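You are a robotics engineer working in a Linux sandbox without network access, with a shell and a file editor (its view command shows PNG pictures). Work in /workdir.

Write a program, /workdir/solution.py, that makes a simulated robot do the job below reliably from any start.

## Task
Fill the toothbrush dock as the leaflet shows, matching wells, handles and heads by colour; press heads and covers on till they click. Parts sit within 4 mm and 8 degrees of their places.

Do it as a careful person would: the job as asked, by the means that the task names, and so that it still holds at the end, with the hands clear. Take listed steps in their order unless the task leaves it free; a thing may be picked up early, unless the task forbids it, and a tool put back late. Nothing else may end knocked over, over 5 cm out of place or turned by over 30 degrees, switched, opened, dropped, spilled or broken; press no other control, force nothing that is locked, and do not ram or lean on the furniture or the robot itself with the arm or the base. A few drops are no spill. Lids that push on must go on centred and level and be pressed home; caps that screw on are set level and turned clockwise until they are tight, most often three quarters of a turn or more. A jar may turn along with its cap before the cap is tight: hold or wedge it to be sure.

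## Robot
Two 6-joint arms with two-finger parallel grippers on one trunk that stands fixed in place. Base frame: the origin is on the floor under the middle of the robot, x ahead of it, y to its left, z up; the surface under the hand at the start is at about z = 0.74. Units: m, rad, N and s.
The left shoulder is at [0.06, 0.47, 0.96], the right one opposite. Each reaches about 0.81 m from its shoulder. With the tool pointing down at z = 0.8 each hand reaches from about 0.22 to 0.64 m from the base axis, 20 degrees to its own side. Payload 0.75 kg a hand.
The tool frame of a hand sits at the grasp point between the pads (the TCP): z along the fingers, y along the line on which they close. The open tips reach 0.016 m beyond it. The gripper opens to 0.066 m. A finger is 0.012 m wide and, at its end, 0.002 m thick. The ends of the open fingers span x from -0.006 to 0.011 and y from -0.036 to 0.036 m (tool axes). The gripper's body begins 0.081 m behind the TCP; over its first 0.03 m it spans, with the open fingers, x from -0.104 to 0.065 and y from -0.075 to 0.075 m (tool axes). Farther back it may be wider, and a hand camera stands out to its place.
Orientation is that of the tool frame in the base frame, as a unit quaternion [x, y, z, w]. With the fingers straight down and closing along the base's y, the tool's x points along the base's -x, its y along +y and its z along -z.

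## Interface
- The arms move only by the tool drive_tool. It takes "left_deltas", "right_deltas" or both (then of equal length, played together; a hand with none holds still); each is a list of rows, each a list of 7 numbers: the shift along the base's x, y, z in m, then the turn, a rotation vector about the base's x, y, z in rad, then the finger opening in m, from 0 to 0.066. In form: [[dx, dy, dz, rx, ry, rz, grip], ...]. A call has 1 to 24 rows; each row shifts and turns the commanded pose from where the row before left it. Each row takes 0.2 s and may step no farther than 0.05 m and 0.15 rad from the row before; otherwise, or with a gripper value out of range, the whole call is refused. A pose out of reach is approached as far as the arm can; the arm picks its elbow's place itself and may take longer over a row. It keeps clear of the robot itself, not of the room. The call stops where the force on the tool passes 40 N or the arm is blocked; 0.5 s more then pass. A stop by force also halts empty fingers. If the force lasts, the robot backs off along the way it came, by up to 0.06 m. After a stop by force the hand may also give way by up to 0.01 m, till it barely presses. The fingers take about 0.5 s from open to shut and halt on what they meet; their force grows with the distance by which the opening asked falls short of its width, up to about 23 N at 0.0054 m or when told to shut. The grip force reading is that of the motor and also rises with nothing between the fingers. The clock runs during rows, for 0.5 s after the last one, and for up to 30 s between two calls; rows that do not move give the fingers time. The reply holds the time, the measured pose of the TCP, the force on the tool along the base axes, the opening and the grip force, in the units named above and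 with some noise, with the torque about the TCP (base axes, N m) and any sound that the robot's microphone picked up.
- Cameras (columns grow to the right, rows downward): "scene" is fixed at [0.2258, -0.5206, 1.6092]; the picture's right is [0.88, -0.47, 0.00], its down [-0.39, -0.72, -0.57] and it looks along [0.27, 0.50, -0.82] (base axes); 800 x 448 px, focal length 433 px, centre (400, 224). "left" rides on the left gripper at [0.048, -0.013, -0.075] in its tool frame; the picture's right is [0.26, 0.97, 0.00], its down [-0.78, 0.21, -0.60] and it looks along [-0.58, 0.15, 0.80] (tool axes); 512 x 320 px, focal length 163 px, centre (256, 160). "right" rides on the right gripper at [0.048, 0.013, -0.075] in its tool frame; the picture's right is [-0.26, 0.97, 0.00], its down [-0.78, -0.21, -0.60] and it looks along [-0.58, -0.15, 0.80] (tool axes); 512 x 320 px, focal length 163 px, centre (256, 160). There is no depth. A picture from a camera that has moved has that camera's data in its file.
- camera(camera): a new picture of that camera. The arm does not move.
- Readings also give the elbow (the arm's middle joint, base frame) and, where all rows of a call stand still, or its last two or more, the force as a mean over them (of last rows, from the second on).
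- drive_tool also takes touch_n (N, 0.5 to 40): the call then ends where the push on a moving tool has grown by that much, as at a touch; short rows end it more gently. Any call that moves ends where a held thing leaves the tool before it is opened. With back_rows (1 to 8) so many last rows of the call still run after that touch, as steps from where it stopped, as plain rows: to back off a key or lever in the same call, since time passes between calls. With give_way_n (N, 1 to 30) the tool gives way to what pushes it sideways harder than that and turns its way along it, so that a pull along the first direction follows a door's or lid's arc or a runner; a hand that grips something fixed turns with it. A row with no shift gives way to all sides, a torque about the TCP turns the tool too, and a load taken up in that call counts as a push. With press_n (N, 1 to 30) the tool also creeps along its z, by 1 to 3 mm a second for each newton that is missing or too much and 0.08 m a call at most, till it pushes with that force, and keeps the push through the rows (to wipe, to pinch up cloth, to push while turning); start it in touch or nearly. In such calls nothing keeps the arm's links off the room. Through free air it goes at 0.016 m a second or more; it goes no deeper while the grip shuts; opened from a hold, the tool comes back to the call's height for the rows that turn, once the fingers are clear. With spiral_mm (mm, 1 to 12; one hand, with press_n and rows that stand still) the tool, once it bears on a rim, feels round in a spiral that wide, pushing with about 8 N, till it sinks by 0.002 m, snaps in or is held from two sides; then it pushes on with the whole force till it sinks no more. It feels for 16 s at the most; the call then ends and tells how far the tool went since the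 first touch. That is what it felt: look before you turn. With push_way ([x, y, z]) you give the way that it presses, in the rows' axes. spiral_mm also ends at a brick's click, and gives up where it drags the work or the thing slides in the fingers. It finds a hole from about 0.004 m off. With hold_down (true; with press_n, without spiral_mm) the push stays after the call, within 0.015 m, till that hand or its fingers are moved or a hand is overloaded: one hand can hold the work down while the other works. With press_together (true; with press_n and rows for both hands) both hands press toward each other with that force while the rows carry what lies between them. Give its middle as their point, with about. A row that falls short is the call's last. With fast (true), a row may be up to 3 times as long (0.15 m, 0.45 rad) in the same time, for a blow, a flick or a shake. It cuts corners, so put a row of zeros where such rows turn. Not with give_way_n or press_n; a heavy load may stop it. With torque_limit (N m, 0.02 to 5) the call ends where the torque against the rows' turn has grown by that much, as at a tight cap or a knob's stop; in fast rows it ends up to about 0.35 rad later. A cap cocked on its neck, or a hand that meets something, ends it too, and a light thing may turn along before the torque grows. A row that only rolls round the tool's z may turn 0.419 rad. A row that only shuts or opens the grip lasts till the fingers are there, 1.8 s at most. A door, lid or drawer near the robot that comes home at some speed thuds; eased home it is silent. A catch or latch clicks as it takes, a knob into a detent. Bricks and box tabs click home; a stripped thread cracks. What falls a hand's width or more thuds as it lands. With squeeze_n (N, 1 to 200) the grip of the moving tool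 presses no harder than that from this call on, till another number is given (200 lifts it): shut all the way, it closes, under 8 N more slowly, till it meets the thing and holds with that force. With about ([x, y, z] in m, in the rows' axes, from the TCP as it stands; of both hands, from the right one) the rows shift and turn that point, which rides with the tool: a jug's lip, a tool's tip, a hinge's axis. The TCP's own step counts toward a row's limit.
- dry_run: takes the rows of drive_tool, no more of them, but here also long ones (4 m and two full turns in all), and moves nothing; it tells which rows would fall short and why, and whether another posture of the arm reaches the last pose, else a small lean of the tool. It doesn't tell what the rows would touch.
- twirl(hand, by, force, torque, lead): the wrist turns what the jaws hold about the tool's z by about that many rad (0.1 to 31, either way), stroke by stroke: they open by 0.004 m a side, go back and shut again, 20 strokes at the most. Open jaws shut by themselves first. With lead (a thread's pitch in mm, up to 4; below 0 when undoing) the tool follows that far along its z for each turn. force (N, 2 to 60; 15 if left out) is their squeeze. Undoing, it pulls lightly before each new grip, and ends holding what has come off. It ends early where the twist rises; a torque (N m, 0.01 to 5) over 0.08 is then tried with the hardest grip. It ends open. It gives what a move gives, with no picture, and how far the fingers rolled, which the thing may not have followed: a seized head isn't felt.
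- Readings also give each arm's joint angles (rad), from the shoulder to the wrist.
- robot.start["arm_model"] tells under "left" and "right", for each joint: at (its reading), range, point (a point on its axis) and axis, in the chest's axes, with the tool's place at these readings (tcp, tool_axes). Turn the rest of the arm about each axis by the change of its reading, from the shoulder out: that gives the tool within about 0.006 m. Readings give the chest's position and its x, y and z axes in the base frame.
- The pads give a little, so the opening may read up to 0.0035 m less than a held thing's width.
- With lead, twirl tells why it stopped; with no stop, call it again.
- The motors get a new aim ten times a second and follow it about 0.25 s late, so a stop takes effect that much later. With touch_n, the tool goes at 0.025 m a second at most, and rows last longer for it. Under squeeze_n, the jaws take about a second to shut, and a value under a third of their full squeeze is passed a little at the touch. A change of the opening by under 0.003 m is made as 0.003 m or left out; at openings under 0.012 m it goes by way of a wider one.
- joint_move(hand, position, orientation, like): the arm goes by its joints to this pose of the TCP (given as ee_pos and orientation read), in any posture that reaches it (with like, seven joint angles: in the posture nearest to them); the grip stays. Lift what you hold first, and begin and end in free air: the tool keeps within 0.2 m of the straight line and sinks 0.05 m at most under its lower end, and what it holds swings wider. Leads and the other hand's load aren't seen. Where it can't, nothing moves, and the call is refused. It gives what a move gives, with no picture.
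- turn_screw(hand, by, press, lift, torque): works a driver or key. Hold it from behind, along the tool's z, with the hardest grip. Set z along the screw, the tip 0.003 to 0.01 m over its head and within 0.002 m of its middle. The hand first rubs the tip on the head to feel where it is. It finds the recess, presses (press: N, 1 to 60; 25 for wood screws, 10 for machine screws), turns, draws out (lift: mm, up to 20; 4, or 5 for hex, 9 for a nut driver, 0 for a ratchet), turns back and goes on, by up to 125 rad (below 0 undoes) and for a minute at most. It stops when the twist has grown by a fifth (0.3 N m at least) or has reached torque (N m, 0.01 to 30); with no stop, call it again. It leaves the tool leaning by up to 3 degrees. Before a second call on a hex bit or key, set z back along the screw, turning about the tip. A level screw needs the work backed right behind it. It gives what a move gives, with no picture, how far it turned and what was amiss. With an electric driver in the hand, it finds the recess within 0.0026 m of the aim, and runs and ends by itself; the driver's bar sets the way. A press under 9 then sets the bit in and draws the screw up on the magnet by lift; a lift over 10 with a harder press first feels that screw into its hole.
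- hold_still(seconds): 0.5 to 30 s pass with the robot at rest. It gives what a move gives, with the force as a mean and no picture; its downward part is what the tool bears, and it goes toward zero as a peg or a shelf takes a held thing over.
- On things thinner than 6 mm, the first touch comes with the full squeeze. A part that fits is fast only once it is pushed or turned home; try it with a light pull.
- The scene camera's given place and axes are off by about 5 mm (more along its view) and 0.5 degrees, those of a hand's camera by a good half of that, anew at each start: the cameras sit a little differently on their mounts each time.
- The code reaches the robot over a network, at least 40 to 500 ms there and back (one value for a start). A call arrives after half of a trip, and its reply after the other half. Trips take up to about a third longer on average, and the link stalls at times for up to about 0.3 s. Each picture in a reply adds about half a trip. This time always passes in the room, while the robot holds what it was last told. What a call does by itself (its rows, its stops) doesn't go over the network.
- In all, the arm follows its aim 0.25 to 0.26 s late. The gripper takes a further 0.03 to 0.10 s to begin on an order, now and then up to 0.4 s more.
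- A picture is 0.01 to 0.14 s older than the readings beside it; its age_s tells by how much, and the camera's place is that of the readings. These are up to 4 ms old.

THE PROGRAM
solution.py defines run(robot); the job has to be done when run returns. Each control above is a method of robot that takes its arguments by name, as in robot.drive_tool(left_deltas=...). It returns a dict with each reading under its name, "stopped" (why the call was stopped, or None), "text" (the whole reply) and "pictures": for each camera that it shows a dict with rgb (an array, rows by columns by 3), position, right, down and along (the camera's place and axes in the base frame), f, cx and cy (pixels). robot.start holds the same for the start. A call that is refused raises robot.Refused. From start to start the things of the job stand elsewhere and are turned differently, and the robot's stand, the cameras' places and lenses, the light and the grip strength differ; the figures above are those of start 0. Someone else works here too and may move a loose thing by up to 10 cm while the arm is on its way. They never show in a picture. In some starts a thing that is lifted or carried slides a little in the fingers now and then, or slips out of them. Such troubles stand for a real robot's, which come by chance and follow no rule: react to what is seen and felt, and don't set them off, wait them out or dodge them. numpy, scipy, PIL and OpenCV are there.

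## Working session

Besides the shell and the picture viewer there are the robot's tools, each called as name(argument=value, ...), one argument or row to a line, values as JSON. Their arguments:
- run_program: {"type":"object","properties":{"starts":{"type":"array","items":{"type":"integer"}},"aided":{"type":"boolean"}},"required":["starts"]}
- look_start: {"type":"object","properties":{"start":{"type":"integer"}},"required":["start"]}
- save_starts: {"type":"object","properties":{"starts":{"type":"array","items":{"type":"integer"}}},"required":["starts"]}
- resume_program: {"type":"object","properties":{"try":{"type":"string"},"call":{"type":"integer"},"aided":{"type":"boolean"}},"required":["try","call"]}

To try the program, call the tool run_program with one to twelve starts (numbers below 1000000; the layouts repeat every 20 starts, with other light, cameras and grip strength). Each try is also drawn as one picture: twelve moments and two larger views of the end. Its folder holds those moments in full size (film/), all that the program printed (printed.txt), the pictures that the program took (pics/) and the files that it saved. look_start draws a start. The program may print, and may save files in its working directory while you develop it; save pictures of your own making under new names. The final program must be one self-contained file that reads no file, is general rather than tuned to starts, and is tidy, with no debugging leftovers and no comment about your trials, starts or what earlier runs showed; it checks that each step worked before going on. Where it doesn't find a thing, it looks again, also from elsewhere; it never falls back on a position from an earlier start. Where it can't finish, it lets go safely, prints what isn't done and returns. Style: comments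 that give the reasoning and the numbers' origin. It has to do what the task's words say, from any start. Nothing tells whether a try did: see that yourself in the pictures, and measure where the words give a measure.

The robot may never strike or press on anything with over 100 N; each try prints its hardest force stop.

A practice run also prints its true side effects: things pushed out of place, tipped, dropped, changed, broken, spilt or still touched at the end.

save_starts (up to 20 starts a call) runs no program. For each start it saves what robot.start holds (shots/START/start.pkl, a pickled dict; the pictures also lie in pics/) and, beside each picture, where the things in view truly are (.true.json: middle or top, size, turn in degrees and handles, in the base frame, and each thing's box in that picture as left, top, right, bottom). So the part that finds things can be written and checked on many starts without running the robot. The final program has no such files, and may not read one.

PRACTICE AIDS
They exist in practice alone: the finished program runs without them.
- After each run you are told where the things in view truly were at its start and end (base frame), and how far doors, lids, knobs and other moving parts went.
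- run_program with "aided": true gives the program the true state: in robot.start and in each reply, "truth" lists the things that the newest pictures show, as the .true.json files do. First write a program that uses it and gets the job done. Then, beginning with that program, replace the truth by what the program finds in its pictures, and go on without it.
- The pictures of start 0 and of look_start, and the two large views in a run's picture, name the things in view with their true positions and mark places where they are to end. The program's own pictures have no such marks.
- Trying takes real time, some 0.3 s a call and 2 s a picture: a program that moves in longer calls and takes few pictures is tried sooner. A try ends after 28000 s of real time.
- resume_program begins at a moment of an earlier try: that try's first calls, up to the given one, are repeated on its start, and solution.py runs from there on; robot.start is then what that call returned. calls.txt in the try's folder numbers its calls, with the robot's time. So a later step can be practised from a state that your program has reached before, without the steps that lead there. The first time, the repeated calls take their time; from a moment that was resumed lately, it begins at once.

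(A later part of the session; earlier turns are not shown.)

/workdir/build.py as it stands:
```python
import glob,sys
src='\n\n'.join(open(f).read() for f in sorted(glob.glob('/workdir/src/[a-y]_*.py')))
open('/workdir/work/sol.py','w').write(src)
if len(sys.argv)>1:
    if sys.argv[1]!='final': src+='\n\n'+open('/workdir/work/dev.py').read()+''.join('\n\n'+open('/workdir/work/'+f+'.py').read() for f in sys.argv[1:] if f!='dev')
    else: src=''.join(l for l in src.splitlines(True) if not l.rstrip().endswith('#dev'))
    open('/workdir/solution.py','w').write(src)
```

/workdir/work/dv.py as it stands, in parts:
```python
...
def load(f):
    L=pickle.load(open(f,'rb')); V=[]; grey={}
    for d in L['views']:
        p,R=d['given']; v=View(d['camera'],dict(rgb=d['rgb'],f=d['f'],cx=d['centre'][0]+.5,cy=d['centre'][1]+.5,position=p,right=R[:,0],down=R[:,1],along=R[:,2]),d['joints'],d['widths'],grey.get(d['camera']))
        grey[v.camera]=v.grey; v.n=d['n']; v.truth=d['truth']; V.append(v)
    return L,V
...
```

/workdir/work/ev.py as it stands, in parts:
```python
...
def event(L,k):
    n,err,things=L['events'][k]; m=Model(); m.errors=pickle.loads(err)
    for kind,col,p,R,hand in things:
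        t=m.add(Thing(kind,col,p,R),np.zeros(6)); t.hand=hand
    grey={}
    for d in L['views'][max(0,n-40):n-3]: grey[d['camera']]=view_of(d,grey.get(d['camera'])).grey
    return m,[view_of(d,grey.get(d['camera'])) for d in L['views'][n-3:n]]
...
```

```bash
cd /workdir; sed -n 1,330p src/g_job.py
```

```text
# ---------------------------------------------------------------- the job

# Poses of the right hand (x, y, z, heading and tilt in degrees; the left one mirrors them) from which the two cameras
# see the whole table from several sides, and the pose in which it waits.
SURVEY = ((0.33, -0.39, 0.99, 80, -5), (0.36, -0.57, 0.99, 80, 15), (0.59, -0.51, 1.0, 110, 5),
          (0.57, -0.37, 0.99, 110, -5), (0.52, -0.26, 0.99, 80, -5), (0.44, -0.1, 0.99, 35, -5),
          (0.47, -0.14, 0.99, -50, -5), (0.3, -0.15, 1.0, 10, 40))
PARK = (0.27, -0.5, 1.05, 0, 10)
# The leaflet's steps, with the colours that each needs.
STEPS = {"handle": COLOURS, "head": COLOURS, "cover": (None,) * 4, "pump": (None,)}
PATIENCE = 8
# With arms and cameras rightly fitted, half or more of the outlines fit in every view; with a wrong fit far fewer do.
AGREEMENT = 0.42
# A well this far from both shoulders is reached only by the stretched arm, straight along the dock; the dock is then
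# pulled by this way. The shut fingers have this much play in a well, and under load their taper rides up this far.
FAR_WELL, PULL, HOOK_PLAY, HOOK_RISE = 0.735, 0.048, 10 * MM, 6 * MM
# A cover with one end on a board slopes by 8 in 84 mm; one that lies flat may seem to slope by a third of that.
SLOPING = 0.055
# How far things may be from where they were last seen: any thing, one that was touched, one that stands in the dock
# and was touched or was knocked, and one in the fingers (tool axes), which the pads centre but let slide and pivot.
DRIFT = np.array([0.3 * MM, 0.3 * MM, 0, 0, 0, 0.002])
TOUCHED = np.r_[[3 * MM] * 3, [0.03] * 3]
NUDGED = np.array([MM, MM, 0, 0, 0, 0.003])
TILTED = np.array([MM, MM, 0, 0.05, 0.05, 0])
IN_HAND = np.array([1.5 * MM, 0, 1.5 * MM, 0, 0.05, 0])


def stance(hand, x, y, z, heading, tilt):
    return solve_joints(hand, np.array([x, y * SIDE[hand], z]), tool_axes(heading * SIDE[hand] * DEG, tilt * DEG))


def from_shoulder(point):
    return min((point - shoulder for shoulder in SHOULDER.values()), key=np.linalg.norm)


class Job:
    def __init__(self, robot):
        self.rig, self.model, self.rng = Rig(robot), Model(), np.random.default_rng(0)
        self.mishaps, self.dock_drawn = 0, False
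        # A posture out of reach is NaN, which the rotation routines answer with a ValueError.
        self.failures = Trouble, robot.Refused, ValueError

    def things(self, kind):
        return [thing for thing in self.model.things if thing.kind == kind]

    def held(self, hand):
        return next((thing for thing in self.model.things if thing.hand == hand), None)

    def pose(self, thing):
        """Foot and axis of a part in the base frame."""
        position, axes, _ = self.model.pose(thing, self.rig.joints)
        return position, axes[:, 2]

    def tool(self, hand):
        return self.model.true_chain(hand, self.rig.joints[hand])[:2]

    def open_seats(self, kind):
        if kind in SEAT_HEIGHT:
            # A cover shuts its handle off, so it has to wait for the head.
            handles = [part for part in self.things("handle") if part.seat] if kind == "head" else [
                head.seat.carrier for head in self.things("head") if head.seat]
            seats = [Seat(kind, handle.colour if kind == "head" else None, handle) for handle in handles]
        else:
            seats = [Seat(kind, colour, dock) for dock in self.things("dock") for colour in STEPS[kind]]
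        return [seat for seat in seats if all(part.seat != seat for part in self.things(kind))]

    def sits(self, part, seat):
        """Whether the part is home: within the task's 4 mm and 8 degrees, less what the pictures may be off."""
        (foot, way), (position, axis) = seat.pose(), self.pose(part)
        misses = position - foot + np.outer([0, part.length / 2], axis - way)
        return np.linalg.norm(misses, axis=1).max() < 3.5 * MM and angle_between(axis, way) < 6 * DEG

    def in_wells(self):
        return [part for part in self.model.things if part.seat and part.kind not in SEAT_HEIGHT]

    def carry_along(self):
        """What has clicked onto a handle goes where that goes."""
        for part in self.model.things:
            if part.seat and part.kind in SEAT_HEIGHT:
                part.position, part.axes = part.seat.pose()[0], part.seat.carrier.axes

    # ------------------------------------------------------------ moving

    def in_the_way(self, hand, postures):
        """Whether the other arm is too near to this one at any of the postures."""
        world = World(self.model, hand, [self.rig.joints[OTHER[hand]]])
        return world.apart(*arm_balls(self.model, hand, np.array(postures), OPEN, self.held(hand))).min() < MARGIN

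    def travel(self, hand, goal, insist=True):
        """Goes through free air to a posture. The other arm is parked if there is no way past it, and a move that
        falls short with nothing touched, as one through the straight wrist may, is taken up from where it ended."""
        rig = self.rig
        for _ in range(4):
            if hand in rig.adrift:
                rig.anchor(hand, rig.joints[hand])
            world = World(self.model, hand, [rig.joints[OTHER[hand]]])
            path = not self.in_the_way(hand, [goal]) and world.route(rig.joints[hand], goal, rig.widths[hand],
                                                                     self.held(hand), self.rng)
            if path and rig.follow(hand, path):
                return
            if not path and insist:
                self.travel(OTHER[hand], stance(OTHER[hand], *PARK), False)
        raise Trouble(f"the {hand} hand finds no free way")

    def park(self, hand):
        self.travel(hand, stance(hand, *PARK))

    def line(self, hand, position, axes, stride):
        """The postures on the straight way to a true pose of the tool, at most `stride` apart."""
        start, turned = self.tool(hand)
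        shares = np.linspace(0, 1, int(np.linalg.norm(position - start) / stride) + 2)[1:, None]
        path = self.model.joints_for(hand, start + shares * (position - start),
                                     turn(shares * turn_vector(axes @ turned.T)) @ turned, self.rig.joints[hand])
        if not ((path > JOINT_LOW) & (path < JOINT_HIGH)).all():
            raise Trouble(f"the {hand} hand cannot reach")
        return path

    def slide(self, hand, position, axes, stride=12 * MM, learn=False):
        self.rig.glide(hand, self.line(hand, position, axes, stride), learn=learn)

    def shift(self, hand, vector, stride=12 * MM):
        position, axes = self.tool(hand)
        self.slide(hand, position + vector, axes, stride)

    def settle(self, hand, hold, foot, way, tolerance):
        """Brings the hand to where a part so held has this pose. Every new command ends about 1 mm off at random, so
        it tries till the miss across the part's axis is within the tolerance, which eases as it goes."""
        goal = hold.aligned(self.tool(hand)[1], foot, way)
        for ease in np.linspace(1, 3, 14):
            position, axes = self.tool(hand)
            miss = position + axes @ hold.feet[0] - foot
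            dbg('    settle', miss * 1e3)  #dev
            if (np.linalg.norm(np.cross(miss, way)) < tolerance * ease and abs(miss @ way) < 2 * MM * ease
                    and angle_between(axes @ hold.ways[0], way) < DEG * ease):
                return
            self.slide(hand, *goal, learn=True)
        raise Trouble(f"the {hand} hand does not get to its place")

    # ------------------------------------------------------------ looking

    def tour(self):
        """Pictures of the whole table. After a mishap they are taken from somewhat different places."""
        for hand in SIDE:
            self.park(hand)
        views = self.rig.look("scene")
        for hand in SIDE:
            load = self.held(hand)
            for pose in SURVEY:
                pose = pose + min(self.mishaps, 2) * self.rng.uniform(-1, 1, 5) * [0.015, 0.02, 0, 10, 5]
                postures = np.array([stance(hand, *(pose + [0, 0, rise, 0, 0])) for rise in (0, 0.04, 0.08, 0.12)])
                gaps = World(self.model, hand).clearance(postures, OPEN, load and slipped(load))
                postures = postures[(gaps > 1.5 * MARGIN) & np.isfinite(strain(postures))]
                if len(postures):
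                    self.travel(hand, postures[0])
                    views += self.rig.look(hand)
                    if load:
                        self.model.pursue(views[-1:], load, IN_HAND, self.rng)
            self.park(hand)
        return views

    def missing(self, kind):
        """The colours in which parts of this kind have not been found."""
        found = collections.Counter(part.colour for part in self.things(kind))
        return list((collections.Counter(STEPS[kind]) - found).elements())

    def survey(self):
        """Looks at the whole table, forgets what is not where it was, and seeks all that is missing. At first, and
        whenever the views disagree, the errors of arms and cameras are fitted afresh as more things are known."""
        model, views = self.model, self.tour()
        self.views = views  #dev
        first = not model.things
        if not first:
            self.revise(views)
        elif not find_dock(model, views):
            raise Trouble("the dock is not in sight")
        afresh = first or model.worst_fit(views) < AGREEMENT
        search = Search(model, views)
        search.find_boards()
        # The large and coloured things come first: they refine the cameras, and hide no more of the rest.
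        for kinds in (["handle"], ["pump", "head"], ["cover"]):
            if afresh:
                model.calibrate(views)
            for kind in kinds:
                for colour in self.missing(kind):
                    search.find_part(kind, colour)
        # Mishaps in a row may come of a wrong fit that the filter has grown too sure of.
        if afresh or self.mishaps > 1:
            model.update(views, (4, 3, 2), afresh=True)
        say('  worst fit %.2f' % model.worst_fit(views), 'afresh', afresh)  #dev
        if first and self.mishaps < 2 and model.worst_fit(views) < AGREEMENT:
            self.model = Model()
            raise Trouble("the pictures do not agree")
        for board in self.things("board"):
            spots = np.reshape([(head.position - board.position) @ board.axes for head in self.things("head")], (-1, 3))
            across = spots[(np.abs(spots) < [0.1, 0.065, 0.02]).all(1), 1]
            if len(across) and not len(board.pegs):
                board.pegs = PEGS * [1, -np.sign(across.mean()), 1, 1]
        for kind in STEPS:
            for seat, part in itertools.product(self.open_seats(kind), self.things(kind)):
                if part.colour == seat.colour and not part.hand and not part.seat and self.sits(part, seat):
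                    part.seat = seat
        say('survey t %.0f' % self.rig.reply['t'], len(model.things), 'things; missing', [(k, c) for k in STEPS for c in self.missing(k)])  #dev

    def revise(self, views):
        """Fits the known things to a new tour, and forgets those that are not found."""
        model = self.model
        for thing in model.things:
            model.loosen(thing, IN_HAND if thing.hand else NUDGED if thing.seat or thing.kind in BOXES else TOUCHED)
        dock = self.things("dock")[0]
        if dock.lost or unseen(*model.support(model.measure_all(views, model.cov, 2))[dock]):
            Search(model, views).follow_dock(dock, [part for part in model.things if part.seat])
            dock.lost = False
        support = model.update(views, (6, 3, 2))
        for part in self.in_wells():
            if support[part][0] < 0.5 * support[part][1]:
                support[part] = model.pursue(views, part, TILTED, self.rng)
                say('  pursued', part, support[part], 'tilt %.1f' % (angle_between(part.axes[:, 2], UP) / DEG))  #dev
        self.carry_along()
        dbg('revise', *[f'{thing} {support[thing].astype(int)}' for thing in model.things])  #dev
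        for thing in list(model.things):
            if thing.seat and thing.seat.carrier is not dock:
                gone = thing.seat.carrier not in model.things
            else:
                fits, due = support[thing]
                gone = thing is not dock and not thing.hand and (thing.lost or fits < 0.3 * due + 5)
            if gone:
                say('  gone', thing)  #dev
                model.remove(thing)

    def inspect(self, *things):
        """Fits all things to new pictures and gives their support. These ones must not be missing where they should
        show; nor must any loose part, unless the whole table has just been looked at."""
        model = self.model
        resting = [thing for thing in model.things if not thing.hand]
        for thing in resting:
            model.loosen(thing, DRIFT)
        views = self.rig.look(*SIDE, "scene")
        support = model.update(views, (10, 5, 2), only=resting)
        for part in filter(None, map(self.held, SIDE)):
            support[part] = model.pursue(views, part, IN_HAND, self.rng)
        self.views = views  #dev
        say('  look', *[f'{thing} {np.int_(support[thing])}' for thing in things], '| low:', *[f'{thing} {np.int_(s)}' for thing, s in support.items() if s[0] < 0.35 * s[1] and s[1] > 15])  #dev
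        self.check(*things)  #dev
        for thing in model.things:
            watched = thing in things or thing.kind in PROFILES and not thing.seat and not self.mishaps
            if watched and unseen(*support[thing]):
                self.lose(thing)
        return support

    def look_closely(self, part, *others):
        """From near by, more than half of a part's outline fits. A little less will do once it was sought anew."""
        fits, due = self.inspect(part, *others)[part]
        if fits < max((0.5 - 0.03 * min(self.mishaps, 4)) * due, 16):
            self.lose(part)

    def lose(self, thing):
        """The thing is then sought anew in the next survey; till then it still counts as something in the way."""
        thing.lost = not thing.hand and not thing.seat
        raise Trouble(f"the {thing} is not where it was")

    def watch(self, hand, points, postures):
        """Puts the idle hand where it sees the points from the side and is clear of the other's postures."""
        worker = OTHER[hand]
        axes = self.model.true_chain(worker, postures[-1])[1]
        q = viewpoint(World(self.model, hand, [self.rig.joints[worker], *postures]), self.rig.joints[hand], points,
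                      arm_balls(self.model, worker, postures[-1][None], 0.03), axes[:, 2] - axes[:, 0])
        self.travel(hand, stance(hand, *PARK) if q is None else q)

    # ------------------------------------------------------------ handling

    def empty(self, hand):
        """Whether the fingers have shut on nothing; a handle that has slid may still hang by its 4 mm shaft."""
        return self.rig.widths[hand] < MM

    def grasp(self, part, plan):
        """Shuts the fingers on the part; gives False, having touched nothing, if the plan no longer fits its pose."""
        rig, model, hand, hold = self.rig, self.model, plan.hand, plan.hold
        position, axes = model.true_chain(hand, plan.here)[:2]
        before = model.joints_for(hand, position - STAND_OFF * axes[:, 2], axes, plan.here)
        if self.in_the_way(hand, [plan.here]):
            self.park(OTHER[hand])
        self.travel(hand, before)
        model.loosen(part, TOUCHED * ([1, 1, 0.1, 0.1, 0.1, 0] if part.axes[2, 2] > 0.95 else [1, 1, 0.2, 0.5, 0.5, 2]))
        self.look_closely(part)
        goal = hold.aligned(axes, *self.pose(part))
        if np.linalg.norm(goal[0] - position) > 6 * MM or angle_between(goal[1][:, 1], axes[:, 1]) > 8 * DEG:
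            return False
        rig.fingers(hand, hold.widths(part)[0] + 2 * TAKING_GAP)
        self.slide(hand, *goal)
        self.settle(hand, hold, *self.pose(part), 1.2 * MM)
        rig.fingers(hand, 0)
        say('  width %.1f' % (rig.widths[hand] * 1e3))  #dev
        if not part.radius - MM < rig.widths[hand] < 2 * part.radius + 2 * MM:
            self.let_go(hand, part)
            model.remove(part)
            raise Trouble(f"the {part} is not in the fingers")
        model.hand_over(part, hand, rig.joints)
        # The pads centre the part and turn it square to them.
        part.position[1] = 0
        part.axes = frame_along(unit(part.axes[:, 2] * [1, 0, 1]))
        model.forget(part, slice(None))
        model.loosen(part, [MM, 0.4 * MM, MM, 0.015, 0.02, 0.015])
        return True

    def lift(self, part):
        """A sloping part that rests against this one would drop and roll far. So this one is first drawn slowly
        aside, by the 2 cm that the other needs to come down from a board."""
        hand, (foot, way) = part.hand, self.pose(part)
        for other in self.model.things:
            if other.kind in PROFILES and not other.hand and SLOPING < abs(other.axes[2, 2]) < 0.5:
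                spine = other.position + np.outer(np.linspace(0, other.length, 20), other.axes[:, 2]) - foot
                gap = min(np.outer(np.clip(spine @ way, 0, part.length), way) - spine, key=np.linalg.norm)
                if np.linalg.norm(gap) < part.radius + other.radius + 3 * MM:
                    position, axes = self.tool(hand)
                    path = self.line(hand, position + 0.02 * unit(gap * [1, 1, 0]) + 2 * MM * UP, axes, MM)
                    gaps = World(self.model, hand, ignore=[other]).clearance(path, self.rig.widths[hand], part)
                    say('  ease', gap * 1e3, gaps[[0, -1]] * 1e3, gaps.min() * 1e3)  #dev
                    if gaps.min() > min(gaps[0] - MM, 0):
                        self.rig.glide(hand, path, learn=False)
                    break
        self.shift(hand, LIFT * UP, 8 * MM)

    def let_go(self, hand, part):
        rig = self.rig
        rig.push(hand, rig.joints[hand], 0 * UP)
        # The opening reads about 1.5 mm less than the width of what is held.
        free = rig.widths[hand] + 1.5 * MM + 2 * LEAVING_GAP
        rig.fingers(hand, free if part.hand else 2 * (part.radius + TAKING_GAP))
        if part.hand:
            self.model.hand_over(part, None, rig.joints)
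```

```bash
cd /workdir; sed -n 331,640p src/g_job.py; cat src/h_run.py; cat work/p_slip.py; cat work/t22.py
```

```text
            self.model.loosen(part, TOUCHED)
        self.shift(hand, -STAND_OFF * self.tool(hand)[1][:, 2])
        rig.fingers(hand, OPEN)

    def carry(self, plan, foot, way, lowest, height):
        """Brings the held part to `height` over a pose or, as far as there is room, higher by what it may slide on the
        way. The other hand watches it and what lies below, down to `lowest`."""
        model, hand = self.model, plan.hand
        axes, feet = model.true_chain(hand, plan.there)[1], foot + np.outer(height + np.linspace(0, SLIP, 5), UP)
        column = model.joints_for(hand, *plan.hold.aligned(axes, feet, way), plan.there)
        gaps = World(model, hand).clearance(column, self.rig.widths[hand], self.held(hand))
        roomy = np.isfinite(strain(column)) & (gaps >= min(gaps[0], 8 * MM)) & (np.abs(column - column[0]) < 0.5).all(1)
        over = column[np.cumprod(roomy[1:]).sum()]
        sight = OTHER[hand], foot + np.outer(np.linspace(lowest, height + 0.055, 6), UP)
        self.watch(*sight, [*np.linspace(self.rig.joints[hand], over, 4)[1:], plan.there, column[0]])
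        watching = self.rig.command[OTHER[hand]]
        self.travel(hand, over)
        say('  over', np.cumprod(roomy[1:]).sum())  #dev
        if self.rig.command[OTHER[hand]] is not watching:
            self.watch(*sight, [over, plan.there, column[0]])

    def look_in_hand(self, part, *others):
        if self.empty(part.hand):
            raise Trouble(f"the {part} has slipped out")
        for other in others:
            self.model.loosen(other, NUDGED)
        self.look_closely(part, *others)

    def height(self, part, seat):
        foot, way = seat.pose()
        return (self.pose(part)[0] - foot) @ way

    def lower(self, part, seat, height, beside):
        """Moves the held part to `height` over its seat; tells whether it got there."""
        foot, way = seat.pose()
        goal = Hold.of(part).aligned(self.tool(part.hand)[1], foot + height * way + beside, way)
        self.slide(part.hand, *goal, 4 * MM)
        say('  stage %.0f' % (height * 1e3), (self.pose(part)[0] - foot) * 1e3, np.array(self.rig.reply[part.hand + '_contact_force']))  #dev
        return self.height(part, seat) < height + 3 * MM

    def insert(self, part, seat, plan):
        """Lines the part up by the pictures and lowers it; where it lands on a rim, it lifts it and starts again.
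        Gives False if the part has slid or swung so far in the fingers that it needs a new plan."""
        first, *stages = np.array(STAGES[part.kind]) * MM
        beside = dict.fromkeys(stages, np.zeros(3))
        for attempt in range(4):
            for _ in range(2):
                self.look_in_hand(part, seat.carrier)
                if not plan.hold.matches(part):
                    return False
                foot, way = seat.pose()
                self.settle(part.hand, Hold.of(part), foot + first * way + beside[stages[0]], way, 0.8 * MM)
            for height in stages:
                # A stage may also be missed by the arm's own scatter, so each gets a second command.
                if not any(self.lower(part, seat, aim, beside[height]) for aim in (height, height - MM)):
                    break
            else:
                return True
            # Bristles stand out to one side, and the pictures may be off by a millimetre the same way each time. So
            # the stage that was missed is next aimed that much beside the middle, to each side in turn.
            beside[height] = about(2, (120 * attempt + 60 * self.mishaps) * DEG) @ [1.2 * MM, 0, 0]
            self.lower(part, seat, first + 3 * MM, 0)
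        raise Trouble(f"the {part} does not go in")

    def press(self, part, seat):
        """Pushes the part home along its seat's axis: lightly into a well, and harder and harder, up to the 30 N that
        a push fit may need, till a head or cover clicks. Tells whether it did. If the hand sinks past the seat, the
        part is sliding in the fingers or is not on its handle, and more force would only do harm."""
        rig, hand, (foot, way), clicks = self.rig, part.hand, seat.pose(), self.rig.clicks
        for force in (5, 10, 15, 20, 25, 30) if part.kind in SEAT_HEIGHT else (4,):
            aim = Hold.of(part).aligned(self.tool(hand)[1], foot + self.height(part, seat) * way, way)
            rig.push(hand, self.model.joints_for(hand, *aim, rig.joints[hand]), -force * way)
            say('  push', force, (self.pose(part)[0] - foot) * 1e3, np.array(self.rig.reply[hand + '_contact_force']))  #dev
            if rig.clicks > clicks or self.height(part, seat) < -5 * MM:
                break
        return rig.clicks > clicks or part.kind not in SEAT_HEIGHT

    def fit(self, part, seat, plan):
        rig, hand = self.rig, plan.hand
        self.carry(plan, *seat.pose(), -0.03 if part.kind in SEAT_HEIGHT else WELL_DEPTH + 3 * MM,
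                   (STAGES[part.kind][0] + 8) * MM)
        clicks = rig.clicks
        if not self.insert(part, seat, plan):
            self.withdraw(hand)
            return
        if part.kind not in SEAT_HEIGHT:
            # Nothing but its floor stops a part that is this deep in a well.
            self.lower(part, seat, 2 * MM, 0)
        for _ in range(3):
            if rig.clicks > clicks or self.press(part, seat):
                break
            rig.push(hand, rig.joints[hand], 0 * UP)
            self.look_in_hand(part, seat.carrier)
            if np.linalg.norm((self.pose(part)[0] - seat.pose()[0])[:2]) > 5 * MM or self.height(part, seat) < -5 * MM:
                raise Trouble(f"the {part} has missed its handle")
        clicked = rig.clicks > clicks
        part.seat = seat if clicked else None
        self.let_go(hand, part)
        self.model.loosen(seat.carrier, NUDGED)
        self.inspect(part, seat.carrier)
        say('  final', (self.pose(part)[0] - seat.pose()[0]) * 1e3, 'tilt %.1f' % (angle_between(self.pose(part)[1], seat.pose()[1]) / DEG), 'clicked', clicked)  #dev
        if not clicked and not self.sits(part, seat):
            raise Trouble(f"the {part} is not home")
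        part.seat = seat
        self.mishaps = 0

    def set_aside(self, part, stop, plan):
        """Stands or lays the held part on the table, unless it needs a new plan."""
        hand, (foot, way) = plan.hand, stop
        self.carry(plan, foot, way, 0, LIFT)
        self.look_in_hand(part)
        if plan.hold.matches(part):
            for height in (6 * MM, 0):
                self.slide(hand, *Hold.of(part).aligned(self.tool(hand)[1], foot + height * UP, way), 5 * MM)
            self.rig.push(hand, self.rig.joints[hand], -4 * UP)
            self.let_go(hand, part)
            self.inspect(part)

    def move(self, part, seat, plan, stop):
        say('aside' if stop else 'fit', part, plan.hand, 't %.0f' % self.rig.reply['t'], 'cost %.2f' % plan.cost, 'slant %.0f' % (angle_between(-plan.hold.ways[0], UP) / DEG), plan.hold.feet[0] * 1e3, 'q', plan.there, *((stop[0] * 1e3, stop[1]) if stop else ()))  #dev
        if not part.hand and self.grasp(part, plan):
            self.lift(part)
        if part.hand and stop:
            self.set_aside(part, stop, plan)
        elif part.hand:
            self.fit(part, seat, plan)

    def straighten(self, part):
        """Sets upright what has been knocked askew in its well, without lifting it or what has clicked onto it."""
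        planner = self.planner(part.kind)
        plan = planner.join(planner.taking(part), planner.seating(part.seat))
        say('straighten', part, 'cost %.2f' % plan.cost)  #dev
        if plan.cost < np.inf and self.grasp(part, plan):
            self.settle(plan.hand, Hold.of(part), *part.seat.pose(), MM)
            self.let_go(plan.hand, part)
            self.carry_along()
            self.inspect(part)
            self.carry_along()

    def withdraw(self, hand):
        """Gets a hand out of whatever it was in at a mishap: a held part straight up, empty fingers straight back."""
        part, world = self.held(hand), World(self.model, hand)
        if part and self.empty(hand):
            self.model.remove(part)
        elif part and part.seat:
            self.let_go(hand, part)
        elif part:
            for _ in range(STAGES[part.kind][0] // 20 + 2):
                if world.clearance(self.rig.joints[hand][None], self.rig.widths[hand], slipped(part))[0] < 0:
                    self.shift(hand, 0.02 * UP, 6 * MM)
        if not self.held(hand) and self.rig.grip[hand] < OPEN:
            if world.clearance(self.rig.joints[hand][None], OPEN)[0] < MARGIN:
                self.shift(hand, -STAND_OFF * self.tool(hand)[1][:, 2])
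            self.rig.fingers(hand, OPEN)

    # ------------------------------------------------------------ the steps of the leaflet

    def planner(self, kind):
        return Planner(self.model, self.rig.joints, kind, self.rng, min(self.mishaps, 4))

    def put_away(self, part):
        """Brings a part whose turn it is not to a free place on the table, if there is a way."""
        seats = self.open_seats(part.kind) if part.kind == "pump" else []
        for _ in range(4):
            _, plan, stop = self.planner(part.kind).by_stop(part, seats[0] if seats else None)
            if plan:
                self.move(part, None, plan, stop)
            if not part.hand:
                return
        raise Trouble(f"the {part} cannot be put down")

    def make_room(self, kind):
        """Puts away what lies on the dock, and what leans on the board that the parts of this kind stand on: taking
        them jolts the board, and a cover that drops off its edge rolls far enough to leave the table."""
        def on(part, box):
            points = (part.position + part.solid.corners @ part.axes.T - box.position) @ box.axes
            return (np.abs(points[:, :2]) < box.solid.half[:2] - 5 * MM).all(1).any()

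        loose = [part for part in self.model.things if part.kind in PROFILES and not part.seat]
        boards = [board for board in self.things("board")
                  if any(part.kind == kind and part.axes[2, 2] > 0.95 and on(part, board) for part in loose)]
        for box in self.things("dock") + boards:
            # The outermost first, for the others would set it rolling; twice round, since one part may be out of reach
            # till another is gone.
            loose.sort(key=lambda part: -abs(np.cross(part.position - box.position, part.axes[:, 2])[2]))
            for part in 2 * loose:
                if SLOPING * (box.kind == "board") <= abs(part.axes[2, 2]) < 0.95 and on(part, box):
                    self.put_away(part)

    def pull_dock(self, well, way, pull):
        """Drags the dock by the shut fingers in an empty well, if there is room and reach for that. It is done only
        once, so that the dock stays within the 5 cm that the task allows."""
        model, dock = self.model, self.things("dock")[0]
        stations = [(0, STAND_OFF), (0, 0), (pull + HOOK_PLAY, HOOK_RISE), (pull, STAND_OFF)]
        spots = well - 5 * MM * UP + np.array(stations) @ [way, UP]
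        world = World(model, "left", ignore=[dock, *(part for part in model.things if part.seat)])
        corners = dock.position + dock.solid.corners @ dock.axes.T
        gaps = [world.distance(corners + length * way).min() for length in (0, pull)]
        if self.dock_drawn or gaps[1] < min(gaps[0], 5 * MM) or not (found := hook(model, spots, [dock])):
            return
        hand, before = found[0], dock.position
        along = dock.axes[:, 0]  #dev
        self.travel(hand, found[1])
        self.inspect(dock)
        self.rig.fingers(hand, 0)
        axes = self.tool(hand)[1]
        path = spots + dock.position - before - axes @ PADS
        self.slide(hand, path[1], axes, 6 * MM)
        if np.linalg.norm(self.tool(hand)[0] - path[1]) > 5 * MM:
            raise Trouble("the fingers do not go into the well")
        self.dock_drawn = dock.lost = True
        self.rig.haul(hand, self.line(hand, path[2], axes, 6 * MM))
        self.shift(hand, -HOOK_PLAY * way)
        self.shift(hand, STAND_OFF * UP)
        self.rig.fingers(hand, OPEN)
        self.survey()
        say('  dock moved', (dock.position - before) * 1e3, 'turned %.1f' % (angle_between(dock.axes[:, 0], along) / DEG))  #dev

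    def shift_dock(self):
        """Moves the dock a little where its place would keep the job from being done."""
        dock = self.things("dock")[0]
        wells = [seat.pose()[0] + WELL_DEPTH * UP for seat in self.open_seats("handle") + self.open_seats("pump")]
        wells.sort(key=lambda well: np.linalg.norm(from_shoulder(well)))
        # A far well cannot be reached past the brushes in the nearer ones. So the dock is pulled nearer and more
        # across the arm's way while it is empty: its middle moves by about 4 cm, and it turns by about 10 degrees.
        if len(wells) == len(WELLS):
            reach, along = from_shoulder(wells[-1]), unit(wells[-1] - wells[0])
            if np.hypot(*reach[:2]) > FAR_WELL and along[0] > 0.7:
                for slant, pull in ((45, PULL), (0, 0.8 * PULL)):
                    self.pull_dock(wells[0], -about(2, slant * DEG * np.sign(np.cross(reach, along)[2])) @ along, pull)
        # No finger fits between the dock and a part that lies along it, so the dock is pulled straight away from it.
        for part in [part for part in self.model.things if part.kind in PROFILES and abs(part.axes[2, 2]) < 0.2]:
            middle = part.position + part.length / 2 * part.axes[:, 2]
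            local = (middle - dock.position) @ dock.axes * [1, 1, 0]
            away = dock.axes @ (local.clip(-dock.solid.half, dock.solid.half) - local)
            if 0 < np.linalg.norm(away) < part.radius + 8 * MM and self.planner(part.kind).hardship(part) > 2 * EASY:
                for well in wells:
                    if abs(np.cross(well - middle, unit(away))[2]) < 0.06:
                        self.pull_dock(well, unit(away), PULL / 2)

    def step(self, kind):
        """Fits all parts of one kind. A part takes one move, or two with a stop; the rest is for surprises."""
        for _ in range(4 * len(STEPS[kind]) + 2):
            seats, held = self.open_seats(kind), [part for part in self.model.things if part.hand]
            if not seats:
                return
            if held and held[0].kind != kind:
                self.put_away(held[0])
                continue
            move = self.planner(kind).next_move(seats, held or [part for part in self.things(kind) if not part.seat])
            if not move:
                break
            self.move(*move)
        raise Trouble(f"a {kind} is missing or out of reach")

    def work(self):
        """Takes the steps in their order. After a mishap, and once more when all seems done, it looks at the whole
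        table and goes on from what it finds there; a step that has failed PATIENCE times in a row is left undone."""
        steps = list(STEPS)
        for _ in range(len(STEPS) * PATIENCE + 10):
            kind = steps[0]
            try:
                for hand in SIDE:
                    with contextlib.suppress(*self.failures):
                        self.withdraw(hand)
                self.survey()
                if self.mishaps < 2 and any(map(self.missing, steps)):
                    raise Trouble("not all parts are in sight")
                for part in self.in_wells():
                    if not self.sits(part, part.seat) and not any(map(self.held, SIDE)):
                        self.straighten(part)
                if not any(map(self.open_seats, steps)):
                    return
                for kind in steps:
                    if not any(map(self.held, SIDE)):
                        self.make_room(kind)
                        self.shift_dock()
                    self.step(kind)
            except self.failures as trouble:
                print(f"looking again, since {trouble}")
                dbg(f"TROUBLE {trouble}")  #dev
                self.mishaps += 1
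                if self.mishaps >= PATIENCE:
                    steps.remove(kind)
                    self.mishaps = 0
                if not steps:
                    return

    def finish(self):
        """Puts down what is still held, takes the hands away, and tells what is not done."""
        for hand in SIDE:
            for _ in range(3):
                with contextlib.suppress(*self.failures):
                    self.withdraw(hand)
                    if self.held(hand):
                        self.put_away(self.held(hand))
                    self.park(hand)
                    break
        undone = [f"{count} x {kind}" for kind in STEPS
                  for count in [len(STEPS[kind]) - sum(bool(part.seat) for part in self.things(kind))] if count]
        print("not done: " + ", ".join(undone) if undone else "the dock is filled")
def run(robot):
    job = Job(robot)
    job.work()
    job.finish()
# practice harness: wrong in-hand estimates and drops, to exercise the recovery
_N=collections.Counter(); _grasp,_insert,_lower=Job.grasp,Job.insert,Job.lower
def _gr(s,part,plan):
    r=_grasp(s,part,plan)
    if r:
        _N['g',part.kind]+=1
        if _N['g',part.kind]==1:
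            d={'handle':30,'head':12,'cover':20,'pump':20}[part.kind]; part.position=part.position+d*MM*part.axes[:,2]; say('HARNESS wrong by',d)
    return r
def _in(s,part,seat,plan):
    _N['i',part.kind]+=1
    if _N['i',part.kind]==(2 if part.kind=='pump' else 4):
        s.shift(part.hand,np.array([0.006,0.004,-0.02])); say('HARNESS drop',part)
        s.rig.fingers(part.hand,0.05); s.rig.fingers(part.hand,0); say('  width',s.rig.widths[part.hand]*1e3)
    return _insert(s,part,seat,plan)
def _lo(s,part,seat,height,beside):
    if _N['g',part.kind]==2 and part.kind=='handle' and not _N['l']:
        _N['l']=1; part.position=part.position+15*MM*part.axes[:,2]; say('HARNESS wrong by 15 late')
    return _lower(s,part,seat,height,beside)
Job.grasp,Job.insert,Job.lower=_gr,_in,_lo
# dry planning of the whole job on truth models
from dv import *
import sol, json, glob
def truth_model(s):
    T={}
    for f in glob.glob(f'/workdir/shots/{s}/pics/*.true.json'):
        for t in json.load(open(f))['things']: T[(t['name'],tuple(t['centre']))]=t
    m=Model()
    for t in T.values():
        th=from_truth(t)
        if th: m.add(th,np.zeros(6))
    for b in m.things:
        if b.kind=='board':
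            spots=np.reshape([(h.position-b.position)@b.axes for h in m.things if h.kind=='head'],(-1,3))
            a=spots[(np.abs(spots)<[.1,.065,.02]).all(1),1]
            if len(a): b.pegs=PEGS*[1,-np.sign(a.mean()),1,1]
    return m
def dry(m,name):
    job=Job.__new__(Job); job.model=m; job.rng=np.random.default_rng(0); job.mishaps=0
    class R: joints={h:stance(h,*PARK) for h in SIDE}
    job.rig=R; out=[]
    def move(part,seat,plan,stop):
        if stop:
            part.position,part.axes=stop[0],frame_along(stop[1]); out.append('[%s %.1f %s]'%(plan.hand[0].upper(),plan.cost,'up' if stop[1][2]>.5 else 'lie'))
        else:
            part.position,w=seat.pose(); part.axes=EYE; part.seat=seat
            out.append('%s%s%s %.1f/%.0f'%(part.kind[:2],(part.colour or seat.carrier.colour[0])[0],plan.hand[0].upper(),plan.cost,angle_between(-plan.hold.ways[0],UP)/DEG))
    job.move=move; t0=time.time()
    for kind in STEPS:
        try: job.make_room(kind); job.step(kind)
        except Trouble as e: out.append('TROUBLE %s(missing %d)'%(kind,len(job.missing(kind))))
    print(name,*out,'%.0fs'%(time.time()-t0),sep=', ',flush=True)
if __name__=='__main__':
    for i in sys.argv[1:]: dry(truth_model(int(i)),i)
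```

```bash
cd /workdir; export OMP_NUM_THREADS=1 OPENBLAS_NUM_THREADS=1; python3 build.py; cd work; (timeout 500 python3 t22.py 7 > a.txt 2>&1 &  timeout 500 python3 t22.py 14 > b.txt 2>&1; wait); cat a.txt b.txt; cd ..; for s in 7 14; do echo == $s; cut -c1-170 runs/029_start$s/printed.txt | grep -vE 'stage|push|check|width|over ' | tail -45; done
```

```text
7, habL 0.8/40, hapL 0.1/30, hagL 0.1/20, hayL 0.1/20, hebR 0.5/50, hepR 0.4/50, hegR 0.5/50, heyR 0.7/60, cobR 0.9/90, copR 1.2/90, coyR 1.5/60, cogR 4.0/90, pubL 0.3/60, 61s
14, hayL 0.2/40, hagL 0.1/30, hapL 0.1/20, habL 0.1/20, hepR 0.4/50, heyR 0.4/30, hegR 0.4/30, hebR 0.4/30, coyR 0.2/40, cogR 0.3/40, copR 1.0/90, cobR 1.0/90, [L 0.1 up], pubR 1.2/50, 81s
== 7
looking again, since a head is missing or out of reach
looking again, since a head is missing or out of reach
looking again, since a head is missing or out of reach
looking again, since a head is missing or out of reach
looking again, since a head is missing or out of reach
looking again, since a head is missing or out of reach
looking again, since a head is missing or out of reach
looking again, since a head is missing or out of reach
not done: 1 x head, 1 x cover
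== 14
looking again, since a head is missing or out of reach
looking again, since a head is missing or out of reach
looking again, since a head is missing or out of reach
looking again, since a head is missing or out of reach
looking again, since a head is missing or out of reach
looking again, since a head is missing or out of reach
looking again, since a head is missing or out of reach
looking again, since a head is missing or out of reach
not done: 2 x head, 2 x cover
```

```bash
cd /workdir; for s in 7 14; do echo == $s; grep -E '^(fit|aside|survey|TROUBLE|HARNESS|  final|  gone|straighten|  pursued)' runs/029_start$s/debug.txt | cut -c1-150 | head -42; done; ls runs/029_start7; cat work/dev.py | head -60
```

```text
== 7
survey t 85 16 things; missing []
fit blue handle left t 85 cost 1.11 slant 40 [65.9  0.  82.8] q [ 0.7  1.   0.7  0.   0.7 -0. ]
HARNESS wrong by 30
  final [-0.5  0.3  0.1] tilt 0.1 clicked False
fit pink handle left t 174 cost 0.16 slant 30 [45.   0.  76.6] q [ 0.7  0.9  1.  -0.   0.8  0.1]
HARNESS wrong by 15 late
  final [-0.2 -0.5  0.3] tilt 0.5 clicked False
fit green handle left t 246 cost 0.07 slant 20 [31.6  0.  82.9] q [ 0.7  0.8  1.1 -0.   0.9  0. ]
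  final [-0.4 -0.2  0. ] tilt 0.5 clicked False
fit yellow handle left t 301 cost 0.06 slant 20 [31.6  0.  82.9] q [ 0.7  0.6  1.5 -0.   0.8 -0. ]
HARNESS drop yellow handle
fit yellow handle left t 342 cost 0.00 slant 20 [ 51.4  -6.3 133.3] q [ 0.7  0.5  1.4 -0.   0.9 -0.1]
  final [-0.5  0.6  0.2] tilt 0.4 clicked False
fit pink head right t 404 cost 0.43 slant 50 [18.1  0.  20.7] q [ 0.7  0.9  0.9  0.4  0.5 -0.4]
HARNESS wrong by 12
  final [-0.5 -0.5  0.2] tilt 0.4 clicked True
fit green head right t 492 cost 0.58 slant 60 [20.  0. 18.] q [ 1.   0.9  1.  -1.   0.5  1.2]
  final [-0.6 -0.4  0.2] tilt 0.1 clicked True
fit yellow head right t 552 cost 0.71 slant 60 [20.  0. 18.] q [ 1.   1.   0.9 -0.8  0.4  1. ]
  final [-0.7 -0.4  0.5] tilt 0.4 clicked True
TROUBLE a head is missing or out of reach
survey t 720 16 things; missing []
TROUBLE a head is missing or out of reach
survey t 823 16 things; missing []
TROUBLE a head is missing or out of reach
survey t 932 16 things; missing []
TROUBLE a head is missing or out of reach
survey t 1037 16 things; missing []
TROUBLE a head is missing or out of reach
survey t 1138 16 things; missing []
TROUBLE a head is missing or out of reach
survey t 1244 16 things; missing []
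TROUBLE a head is missing or out of reach
survey t 1348 16 things; missing []
TROUBLE a head is missing or out of reach
survey t 1455 16 things; missing []
fit cover right t 1455 cost 1.16 slant 90 [61.5  0.   8.5] q [ 0.9  0.9  1.2 -0.2 -0.5  0.2]
HARNESS wrong by 20
  final [-0.  -0.4  0.6] tilt 0.4 clicked True
fit cover right t 1558 cost 1.34 slant 90 [61.5  0.   8.5] q [ 0.8  0.9  1.4  0.1 -0.6 -0.1]
  final [ 0.6  0.8 -0.5] tilt 1.0 clicked True
fit cover right t 1631 cost 1.54 slant 80 [60.6  0.  18.6] q [ 1.   0.9  1.2  1.  -0.5 -0.8]
== 14
survey t 77 16 things; missing []
fit yellow handle left t 77 cost 0.23 slant 40 [57.1  0.  68.1] q [0.8 0.9 1.1 0.  0.5 0.1]
HARNESS wrong by 30
  final [-1.   0.5  0.4] tilt 0.1 clicked False
fit green handle left t 165 cost 0.05 slant 30 [45.   0.  76.6] q [0.8 0.8 1.2 0.1 0.6 0. ]
HARNESS wrong by 15 late
  final [0.6 2.  0.3] tilt 0.8 clicked False
fit pink handle left t 243 cost 0.09 slant 20 [31.6  0.  82.9] q [0.8 0.7 1.4 0.  0.8 0.1]
  final [-0.9  0.2  0.3] tilt 0.4 clicked False
fit blue handle left t 296 cost 0.06 slant 20 [31.6  0.  82.9] q [0.8 0.5 1.6 0.  0.6 0.1]
HARNESS drop blue handle
fit blue handle left t 339 cost 0.00 slant 20 [ 50.9  -3.6 135.6] q [0.8 0.4 1.6 0.  0.8 0. ]
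  final [-0.5 -1.1  0. ] tilt 0.7 clicked False
fit pink head right t 363 cost 0.40 slant 50 [18.1  0.  20.7] q [ 1.1  0.7  1.3 -0.9  0.5  1.3]
HARNESS wrong by 12
  final [-0.1 -0.1 -0. ] tilt 0.3 clicked True
fit yellow head right t 444 cost 0.42 slant 50 [18.1  0.  20.7] q [ 0.9  0.7  1.3 -0.8  0.5  1.2]
  final [-0.3  0.2  0.1] tilt 0.3 clicked True
TROUBLE a head is missing or out of reach
survey t 603 16 things; missing []
TROUBLE a head is missing or out of reach
survey t 697 16 things; missing []
TROUBLE a head is missing or out of reach
survey t 798 16 things; missing []
TROUBLE a head is missing or out of reach
survey t 898 16 things; missing []
TROUBLE a head is missing or out of reach
survey t 1000 16 things; missing []
TROUBLE a head is missing or out of reach
survey t 1100 16 things; missing []
TROUBLE a head is missing or out of reach
survey t 1203 16 things; missing []
TROUBLE a head is missing or out of reach
survey t 1305 16 things; missing []
fit cover right t 1305 cost 0.24 slant 40 [39.8  0.  47.4] q [ 0.9  0.6  1.2 -0.   0.6  0.1]
HARNESS wrong by 20
  final [ 0.3  0.  -0.3] tilt 0.8 clicked True
fit cover right t 1404 cost 0.28 slant 40 [39.8  0.  47.4] q [ 0.8  0.7  1.1 -0.   0.6  0.1]
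  final [0.1 0.2 0.1] tilt 0.8 clicked True
aside pump left t 1463 cost 0.10 slant 20 [29.2  0.  76.3] q [ 0.9  0.3  2.  -0.3  0.5  0.9] [330. 150. 740.] [0. 0. 1.]
HARNESS wrong by 20
fit pump right t 1541 cost 0.28 slant 40 [59.1  0.  70.4] q [ 0.6  0.9  1.   0.5  0.6 -0.6]
calls.txt
debug.txt
film
film.png
log.pkl
pics
printed.txt
solution.py
# ---- dev hooks
import pickle as _pk, time as _time
np.set_printoptions(precision=1,suppress=True,linewidth=200)
LOG=dict(views=[],moves=[],truth={},events=[])
class Spy:
    def __init__(s,robot): s._r=robot; s.start=robot.start; s.Refused=robot.Refused; s.n=0; s.keys=set(); s.truth=robot.start.get('truth',[])
    def __getattr__(s,k):
        def f(**kw):
            s.n+=1; r=getattr(s._r,k)(**kw)
            if k!='camera':
                odd=[l for l in r['text'].split('\n') if not l.startswith(('t:','left_','right_','chest','left joints','right joints','truth'))]
                if odd: say('  !!',s.n,' | '.join(odd)[:200])
                new=set(r)-s.keys; s.keys|=new
                if new: dbg('keys',new)
            if k=='camera':
                s.truth=r.get('truth',[])
                for t in s.truth: LOG['truth'][(t['name'],tuple(t['centre']))]=t
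            return r
        return f
_look,_glide=Rig.look,Rig.glide
def _l(s,*c):
    V=_look(s,*c)
    for v in V: LOG['views'].append(dict(camera=v.camera,rgb=v.rgb,f=v.focal,centre=v.centre,given=v.given,joints=v.joints,widths=v.widths,n=s.robot.n,truth=s.robot.truth))
    return V
def _g(s,hand,path,*a,**k):
    q0=s.joints[hand].copy(); tr=s.trim[hand].copy(); r=_glide(s,hand,path,*a,**k)
    LOG['moves'].append((hand,q0,np.array(path),s.joints[hand].copy(),tr,s.command[hand].copy(),s.robot.n)); return r
Rig.look,Rig.glide=_l,_g
def dump(): _pk.dump(LOG,open('log.pkl','wb'))
_lines=open('debug.txt','w')
def dbg(*a): print(*a,file=_lines,flush=True)
def say(*a): print(*a); dbg(*a)
def _check(s,*things):
    dbg('   event',len(LOG['events']))
    T=list({(t['name'],tuple(t['centre'])):t for v in LOG['views'][-3:] for t in v['truth']}.values())
    for th in things:
        p,a=s.pose(th); c=p+a*(th.length/2 if th.kind not in BOXES else th.solid.half[2])
        cand=[t for t in T if th.kind==t['name'].split()[-1] and (th.colour not in COLOURS or th.colour in t['name'])]
        if cand:
            t=min(cand,key=lambda t:np.linalg.norm(c-t['centre'])); say('   vs truth',th,(c-t['centre'])*1e3,'tilt %.1f/%d'%(angle_between(a,UP)/DEG,t['tilt']),t['foot_top_z'],'hold',th.position*1e3 if th.hand else '')
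    LOG['events'].append((len(LOG['views']),_pk.dumps(s.model.__dict__['errors']),[(t.kind,t.colour,t.position.copy(),t.axes.copy(),t.hand) for t in s.model.things]))
Job.check=_check
```

```bash
cd /workdir/work; export OMP_NUM_THREADS=1 OPENBLAS_NUM_THREADS=1; cat ev.py | head -40; grep -nE 'event|TROUBLE' ../runs/029_start7/debug.txt | grep -B1 -m1 TROUBLE; grep -nE 'event|TROUBLE' ../runs/029_start14/debug.txt | grep -B1 -m1 TROUBLE; grep -vE 'settle|keys|offset|event' ../runs/029_start7/debug.txt | grep -B12 -A6 -m1 TROUBLE | cut -c1-400
```

```text
"""ev.py RUN EVENT... : draws the model over the three views of an inspect; no EVENT lists them"""
from dv import *
def view_of(d,grey=None):
    p,R=d['given']; return View(d['camera'],dict(rgb=d['rgb'],f=d['f'],cx=d['centre'][0]+.5,cy=d['centre'][1]+.5,position=p,right=R[:,0],down=R[:,1],along=R[:,2]),d['joints'],d['widths'],grey)
def event(L,k):
    n,err,things=L['events'][k]; m=Model(); m.errors=pickle.loads(err)
    for kind,col,p,R,hand in things:
        t=m.add(Thing(kind,col,p,R),np.zeros(6)); t.hand=hand
    grey={}
    for d in L['views'][max(0,n-40):n-3]: grey[d['camera']]=view_of(d,grey.get(d['camera'])).grey
    return m,[view_of(d,grey.get(d['camera'])) for d in L['views'][n-3:n]]
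def crop(m,v,im,sc,centre,half=(150,100)):
    c=v.project(centre[None])[0][0]; c=np.clip(c,half,np.array(v.rgb.shape[1::-1])-half).astype(int)
    return im[(c[1]-half[1])*sc:(c[1]+half[1])*sc,(c[0]-half[0])*sc:(c[0]+half[0])*sc]
if __name__=='__main__':
    L=pickle.load(open(f'../runs/{sys.argv[1]}/log.pkl','rb'))
    ims=[]
    for k in map(int,sys.argv[2:]):
        m,V=event(L,k); dock=[t for t in m.things if t.kind=='dock'][0]
        for v in V:
            m.aim(v); im=draw(m,v,2); ims.append(crop(m,v,im,2,dock.position+.12*UP,(130,130)))
    grid(ims,3)
389:   event 32
393:TROUBLE a head is missing or out of reach
331:   event 26
335:TROUBLE a head is missing or out of reach
  stage 14 [ 0.4 -0.5 12.5] [ 1.8  4.1 -0.7]
  stage 10 [ 0.2  0.7 13.1] [ 0.8 -0.2  0.3]
  stage 9 [-0.5  1.3 10.4] [3.8 6.7 0.2]
  push 5 [-0.9 -0.4  6.3] [1.6 2.4 2.1]
  push 10 [-1.2 -0.8  4.9] [1.  1.7 9.5]
  push 15 [-1.1 -1.   3.8] [ 1.1  1.7 12.6]
  !! 301 heard: snap
  push 20 [-1.8 -1.5  0.1] [-1.8 -4.1 17.9]
  look yellow head [76 77] yellow handle [113 141] | low:
   vs truth yellow head [ 4.7 -1.4  0.1] tilt 0.7/0 [0.873, 0.941] hold 
   vs truth yellow handle [ 4.7 -1.4  0.3] tilt 0.4/0 [0.752, 0.891] hold 
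  final [-0.7 -0.4  0.5] tilt 0.4 clicked True
TROUBLE a head is missing or out of reach
revise dock [ 527 1222] board [431 450] board [438 482] blue handle [649 950] pink handle [593 864] green handle [524 816] yellow handle [528 814] pump [734 817] blue head [43 77] pink head [431 451] green head [396 426] yellow head [453 483] cover [560 684] cover [520 580] cover [510 632] cover [380 433]
  worst fit 0.64 afresh False
survey t 720 16 things; missing []
TROUBLE a head is missing or out of reach
revise dock [ 558 1208] board [334 365] board [436 504] blue handle [589 874] pink handle [593 865] green handle [523 788] yellow handle [474 715] pump [579 629] blue head [58 88] pink head [396 420] green head [366 390] yellow head [353 389] cover [562 690] cover [462 526] cover [508 624] cover [268 332]
  worst fit 0.64 afresh False
```

```bash
cd /workdir/work; export OMP_NUM_THREADS=1 OPENBLAS_NUM_THREADS=1; cat > t80.py <<'E'
from ev import *
for run,k in (('029_start7',32),('029_start14',26)):
    L=pickle.load(open(f'../runs/{run}/log.pkl','rb'))
    for kk in (0,k):
        m,V=event(L,kk); print(run,kk)
        for t in m.things:
            if t.kind in('head','board','cover'): print('  ',t,t.position*1e3,t.axes[:,2].round(2))
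    seen=[]
    for v in L['views']:
        for t in v['truth']:
            if 'head' in t['name'] and 'board' not in t['name']:
                key=(t['name'],tuple(np.round(t['centre'],2)))
                if key not in seen: seen.append(key); print(v['n'],t['name'],t['centre'],t['tilt'])
E
python3 t80.py
```

```text
029_start7 0
   board [522.34 362.83 740.  ] [ 0. -0.  1.]
   board [ 528.49 -218.04  740.  ] [-0. -0.  1.]
   blue head [595.59 -29.01 774.81] [0.49 0.87 0.01]
   pink head [ 502.48 -295.41  747.91] [ 0.01 -0.01  1.  ]
   green head [ 490.55 -145.6   747.89] [ 0. -0.  1.]
   yellow head [ 498.48 -245.72  747.82] [0. 0. 1.]
   cover [ 611.34 -290.24  760.21] [-0.87  0.49 -0.  ]
   cover [ 633.47 -384.24  752.31] [-0.9  -0.43  0.01]
   cover [ 540.9  -329.59  752.77] [-0.56 -0.83  0.01]
   cover [ 417.36 -392.14  752.92] [-0.7   0.71 -0.  ]
029_start7 32
   board [522.1  362.44 740.  ] [ 0. -0.  1.]
   board [ 527.92 -217.27  740.  ] [-0. -0.  1.]
   blue head [595.66 -25.47 773.16] [0.5  0.87 0.  ]
   pink head [558.76  37.65 872.89] [0.01 0.   1.  ]
   green head [525.49  82.8  872.95] [ 0. -0.  1.]
   yellow head [492.34 126.39 873.06] [0.01 0.01 1.  ]
   cover [ 611.09 -288.86  760.23] [-0.87  0.49  0.  ]
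   cover [ 632.63 -383.8   752.31] [-0.91 -0.43  0.01]
   cover [ 541.43 -329.92  752.57] [-0.57 -0.82  0.01]
   cover [ 416.95 -390.49  753.01] [-0.7   0.71  0.  ]
5 blue brush head [0.491, -0.194, 0.782] 0
5 pink brush head [0.499, -0.294, 0.782] 0
5 green brush head [0.487, -0.144, 0.782] 0
5 yellow brush head [0.495, -0.244, 0.782] 0
221 pink brush head [0.554, 0.041, 0.978] 1
225 pink brush head [0.555, 0.04, 0.929] 1
240 pink brush head [0.554, 0.04, 0.907] 0
254 green brush head [0.522, 0.085, 0.981] 1
258 green brush head [0.522, 0.085, 0.928] 1
271 green brush head [0.521, 0.084, 0.907] 0
286 yellow brush head [0.489, 0.128, 0.98] 1
290 yellow brush head [0.489, 0.131, 0.93] 2
308 pink brush head [0.555, 0.04, 0.907] 0
308 yellow brush head [0.488, 0.128, 0.907] 0
029_start14 0
   board [ 516.49 -248.84  740.  ] [ 0. -0.  1.]
   board [529.99 323.75 740.  ] [ 0. -0.  1.]
   blue head [408.53  68.8  777.32] [ 0.25  0.93 -0.28]
   pink head [ 472.87 -319.16  747.45] [-0. -0.  1.]
   green head [503.32  24.67 781.  ] [-0.22 -0.91 -0.34]
   yellow head [ 480.75 -269.32  747.7 ] [ 0.01 -0.01  1.  ]
   cover [ 552.02 -230.6   747.21] [0.   0.01 1.  ]
   cover [ 355.13 -104.3   752.12] [0.82 0.57 0.  ]
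   cover [ 363.19 -125.97  751.13] [-0.46 -0.89  0.01]
   cover [ 559.87 -180.56  747.5 ] [0. 0. 1.]
029_start14 26
   board [ 516.34 -249.35  740.  ] [ 0. -0.  1.]
   board [529.05 323.5  740.  ] [ 0. -0.  1.]
   blue head [407.99  69.54 776.85] [ 0.31  0.9  -0.31]
   pink head [440.18  50.28 872.93] [ 0. -0.  1.]
   green head [503.    25.38 779.05] [-0.17 -0.94 -0.3 ]
   yellow head [531.79 -11.84 872.83] [ 0. -0.  1.]
   cover [ 552.07 -231.01  746.78] [-0.01  0.02  1.  ]
   cover [ 354.72 -104.44  752.22] [0.83 0.56 0.01]
   cover [ 361.94 -126.33  751.48] [-0.46 -0.89  0.01]
   cover [ 559.32 -181.15  747.39] [0.01 0.   1.  ]
5 blue brush head [0.491, -0.219, 0.782] 0
5 pink brush head [0.475, -0.318, 0.782] 0
5 green brush head [0.499, -0.17, 0.782] 0
5 yellow brush head [0.483, -0.269, 0.782] 0
212 pink brush head [0.445, 0.049, 0.979] 1
216 pink brush head [0.443, 0.052, 0.93] 1
230 pink brush head [0.443, 0.049, 0.907] 0
246 yellow brush head [0.536, -0.012, 0.979] 0
253 yellow brush head [0.535, -0.013, 0.929] 1
269 yellow brush head [0.534, -0.012, 0.907] 0
```

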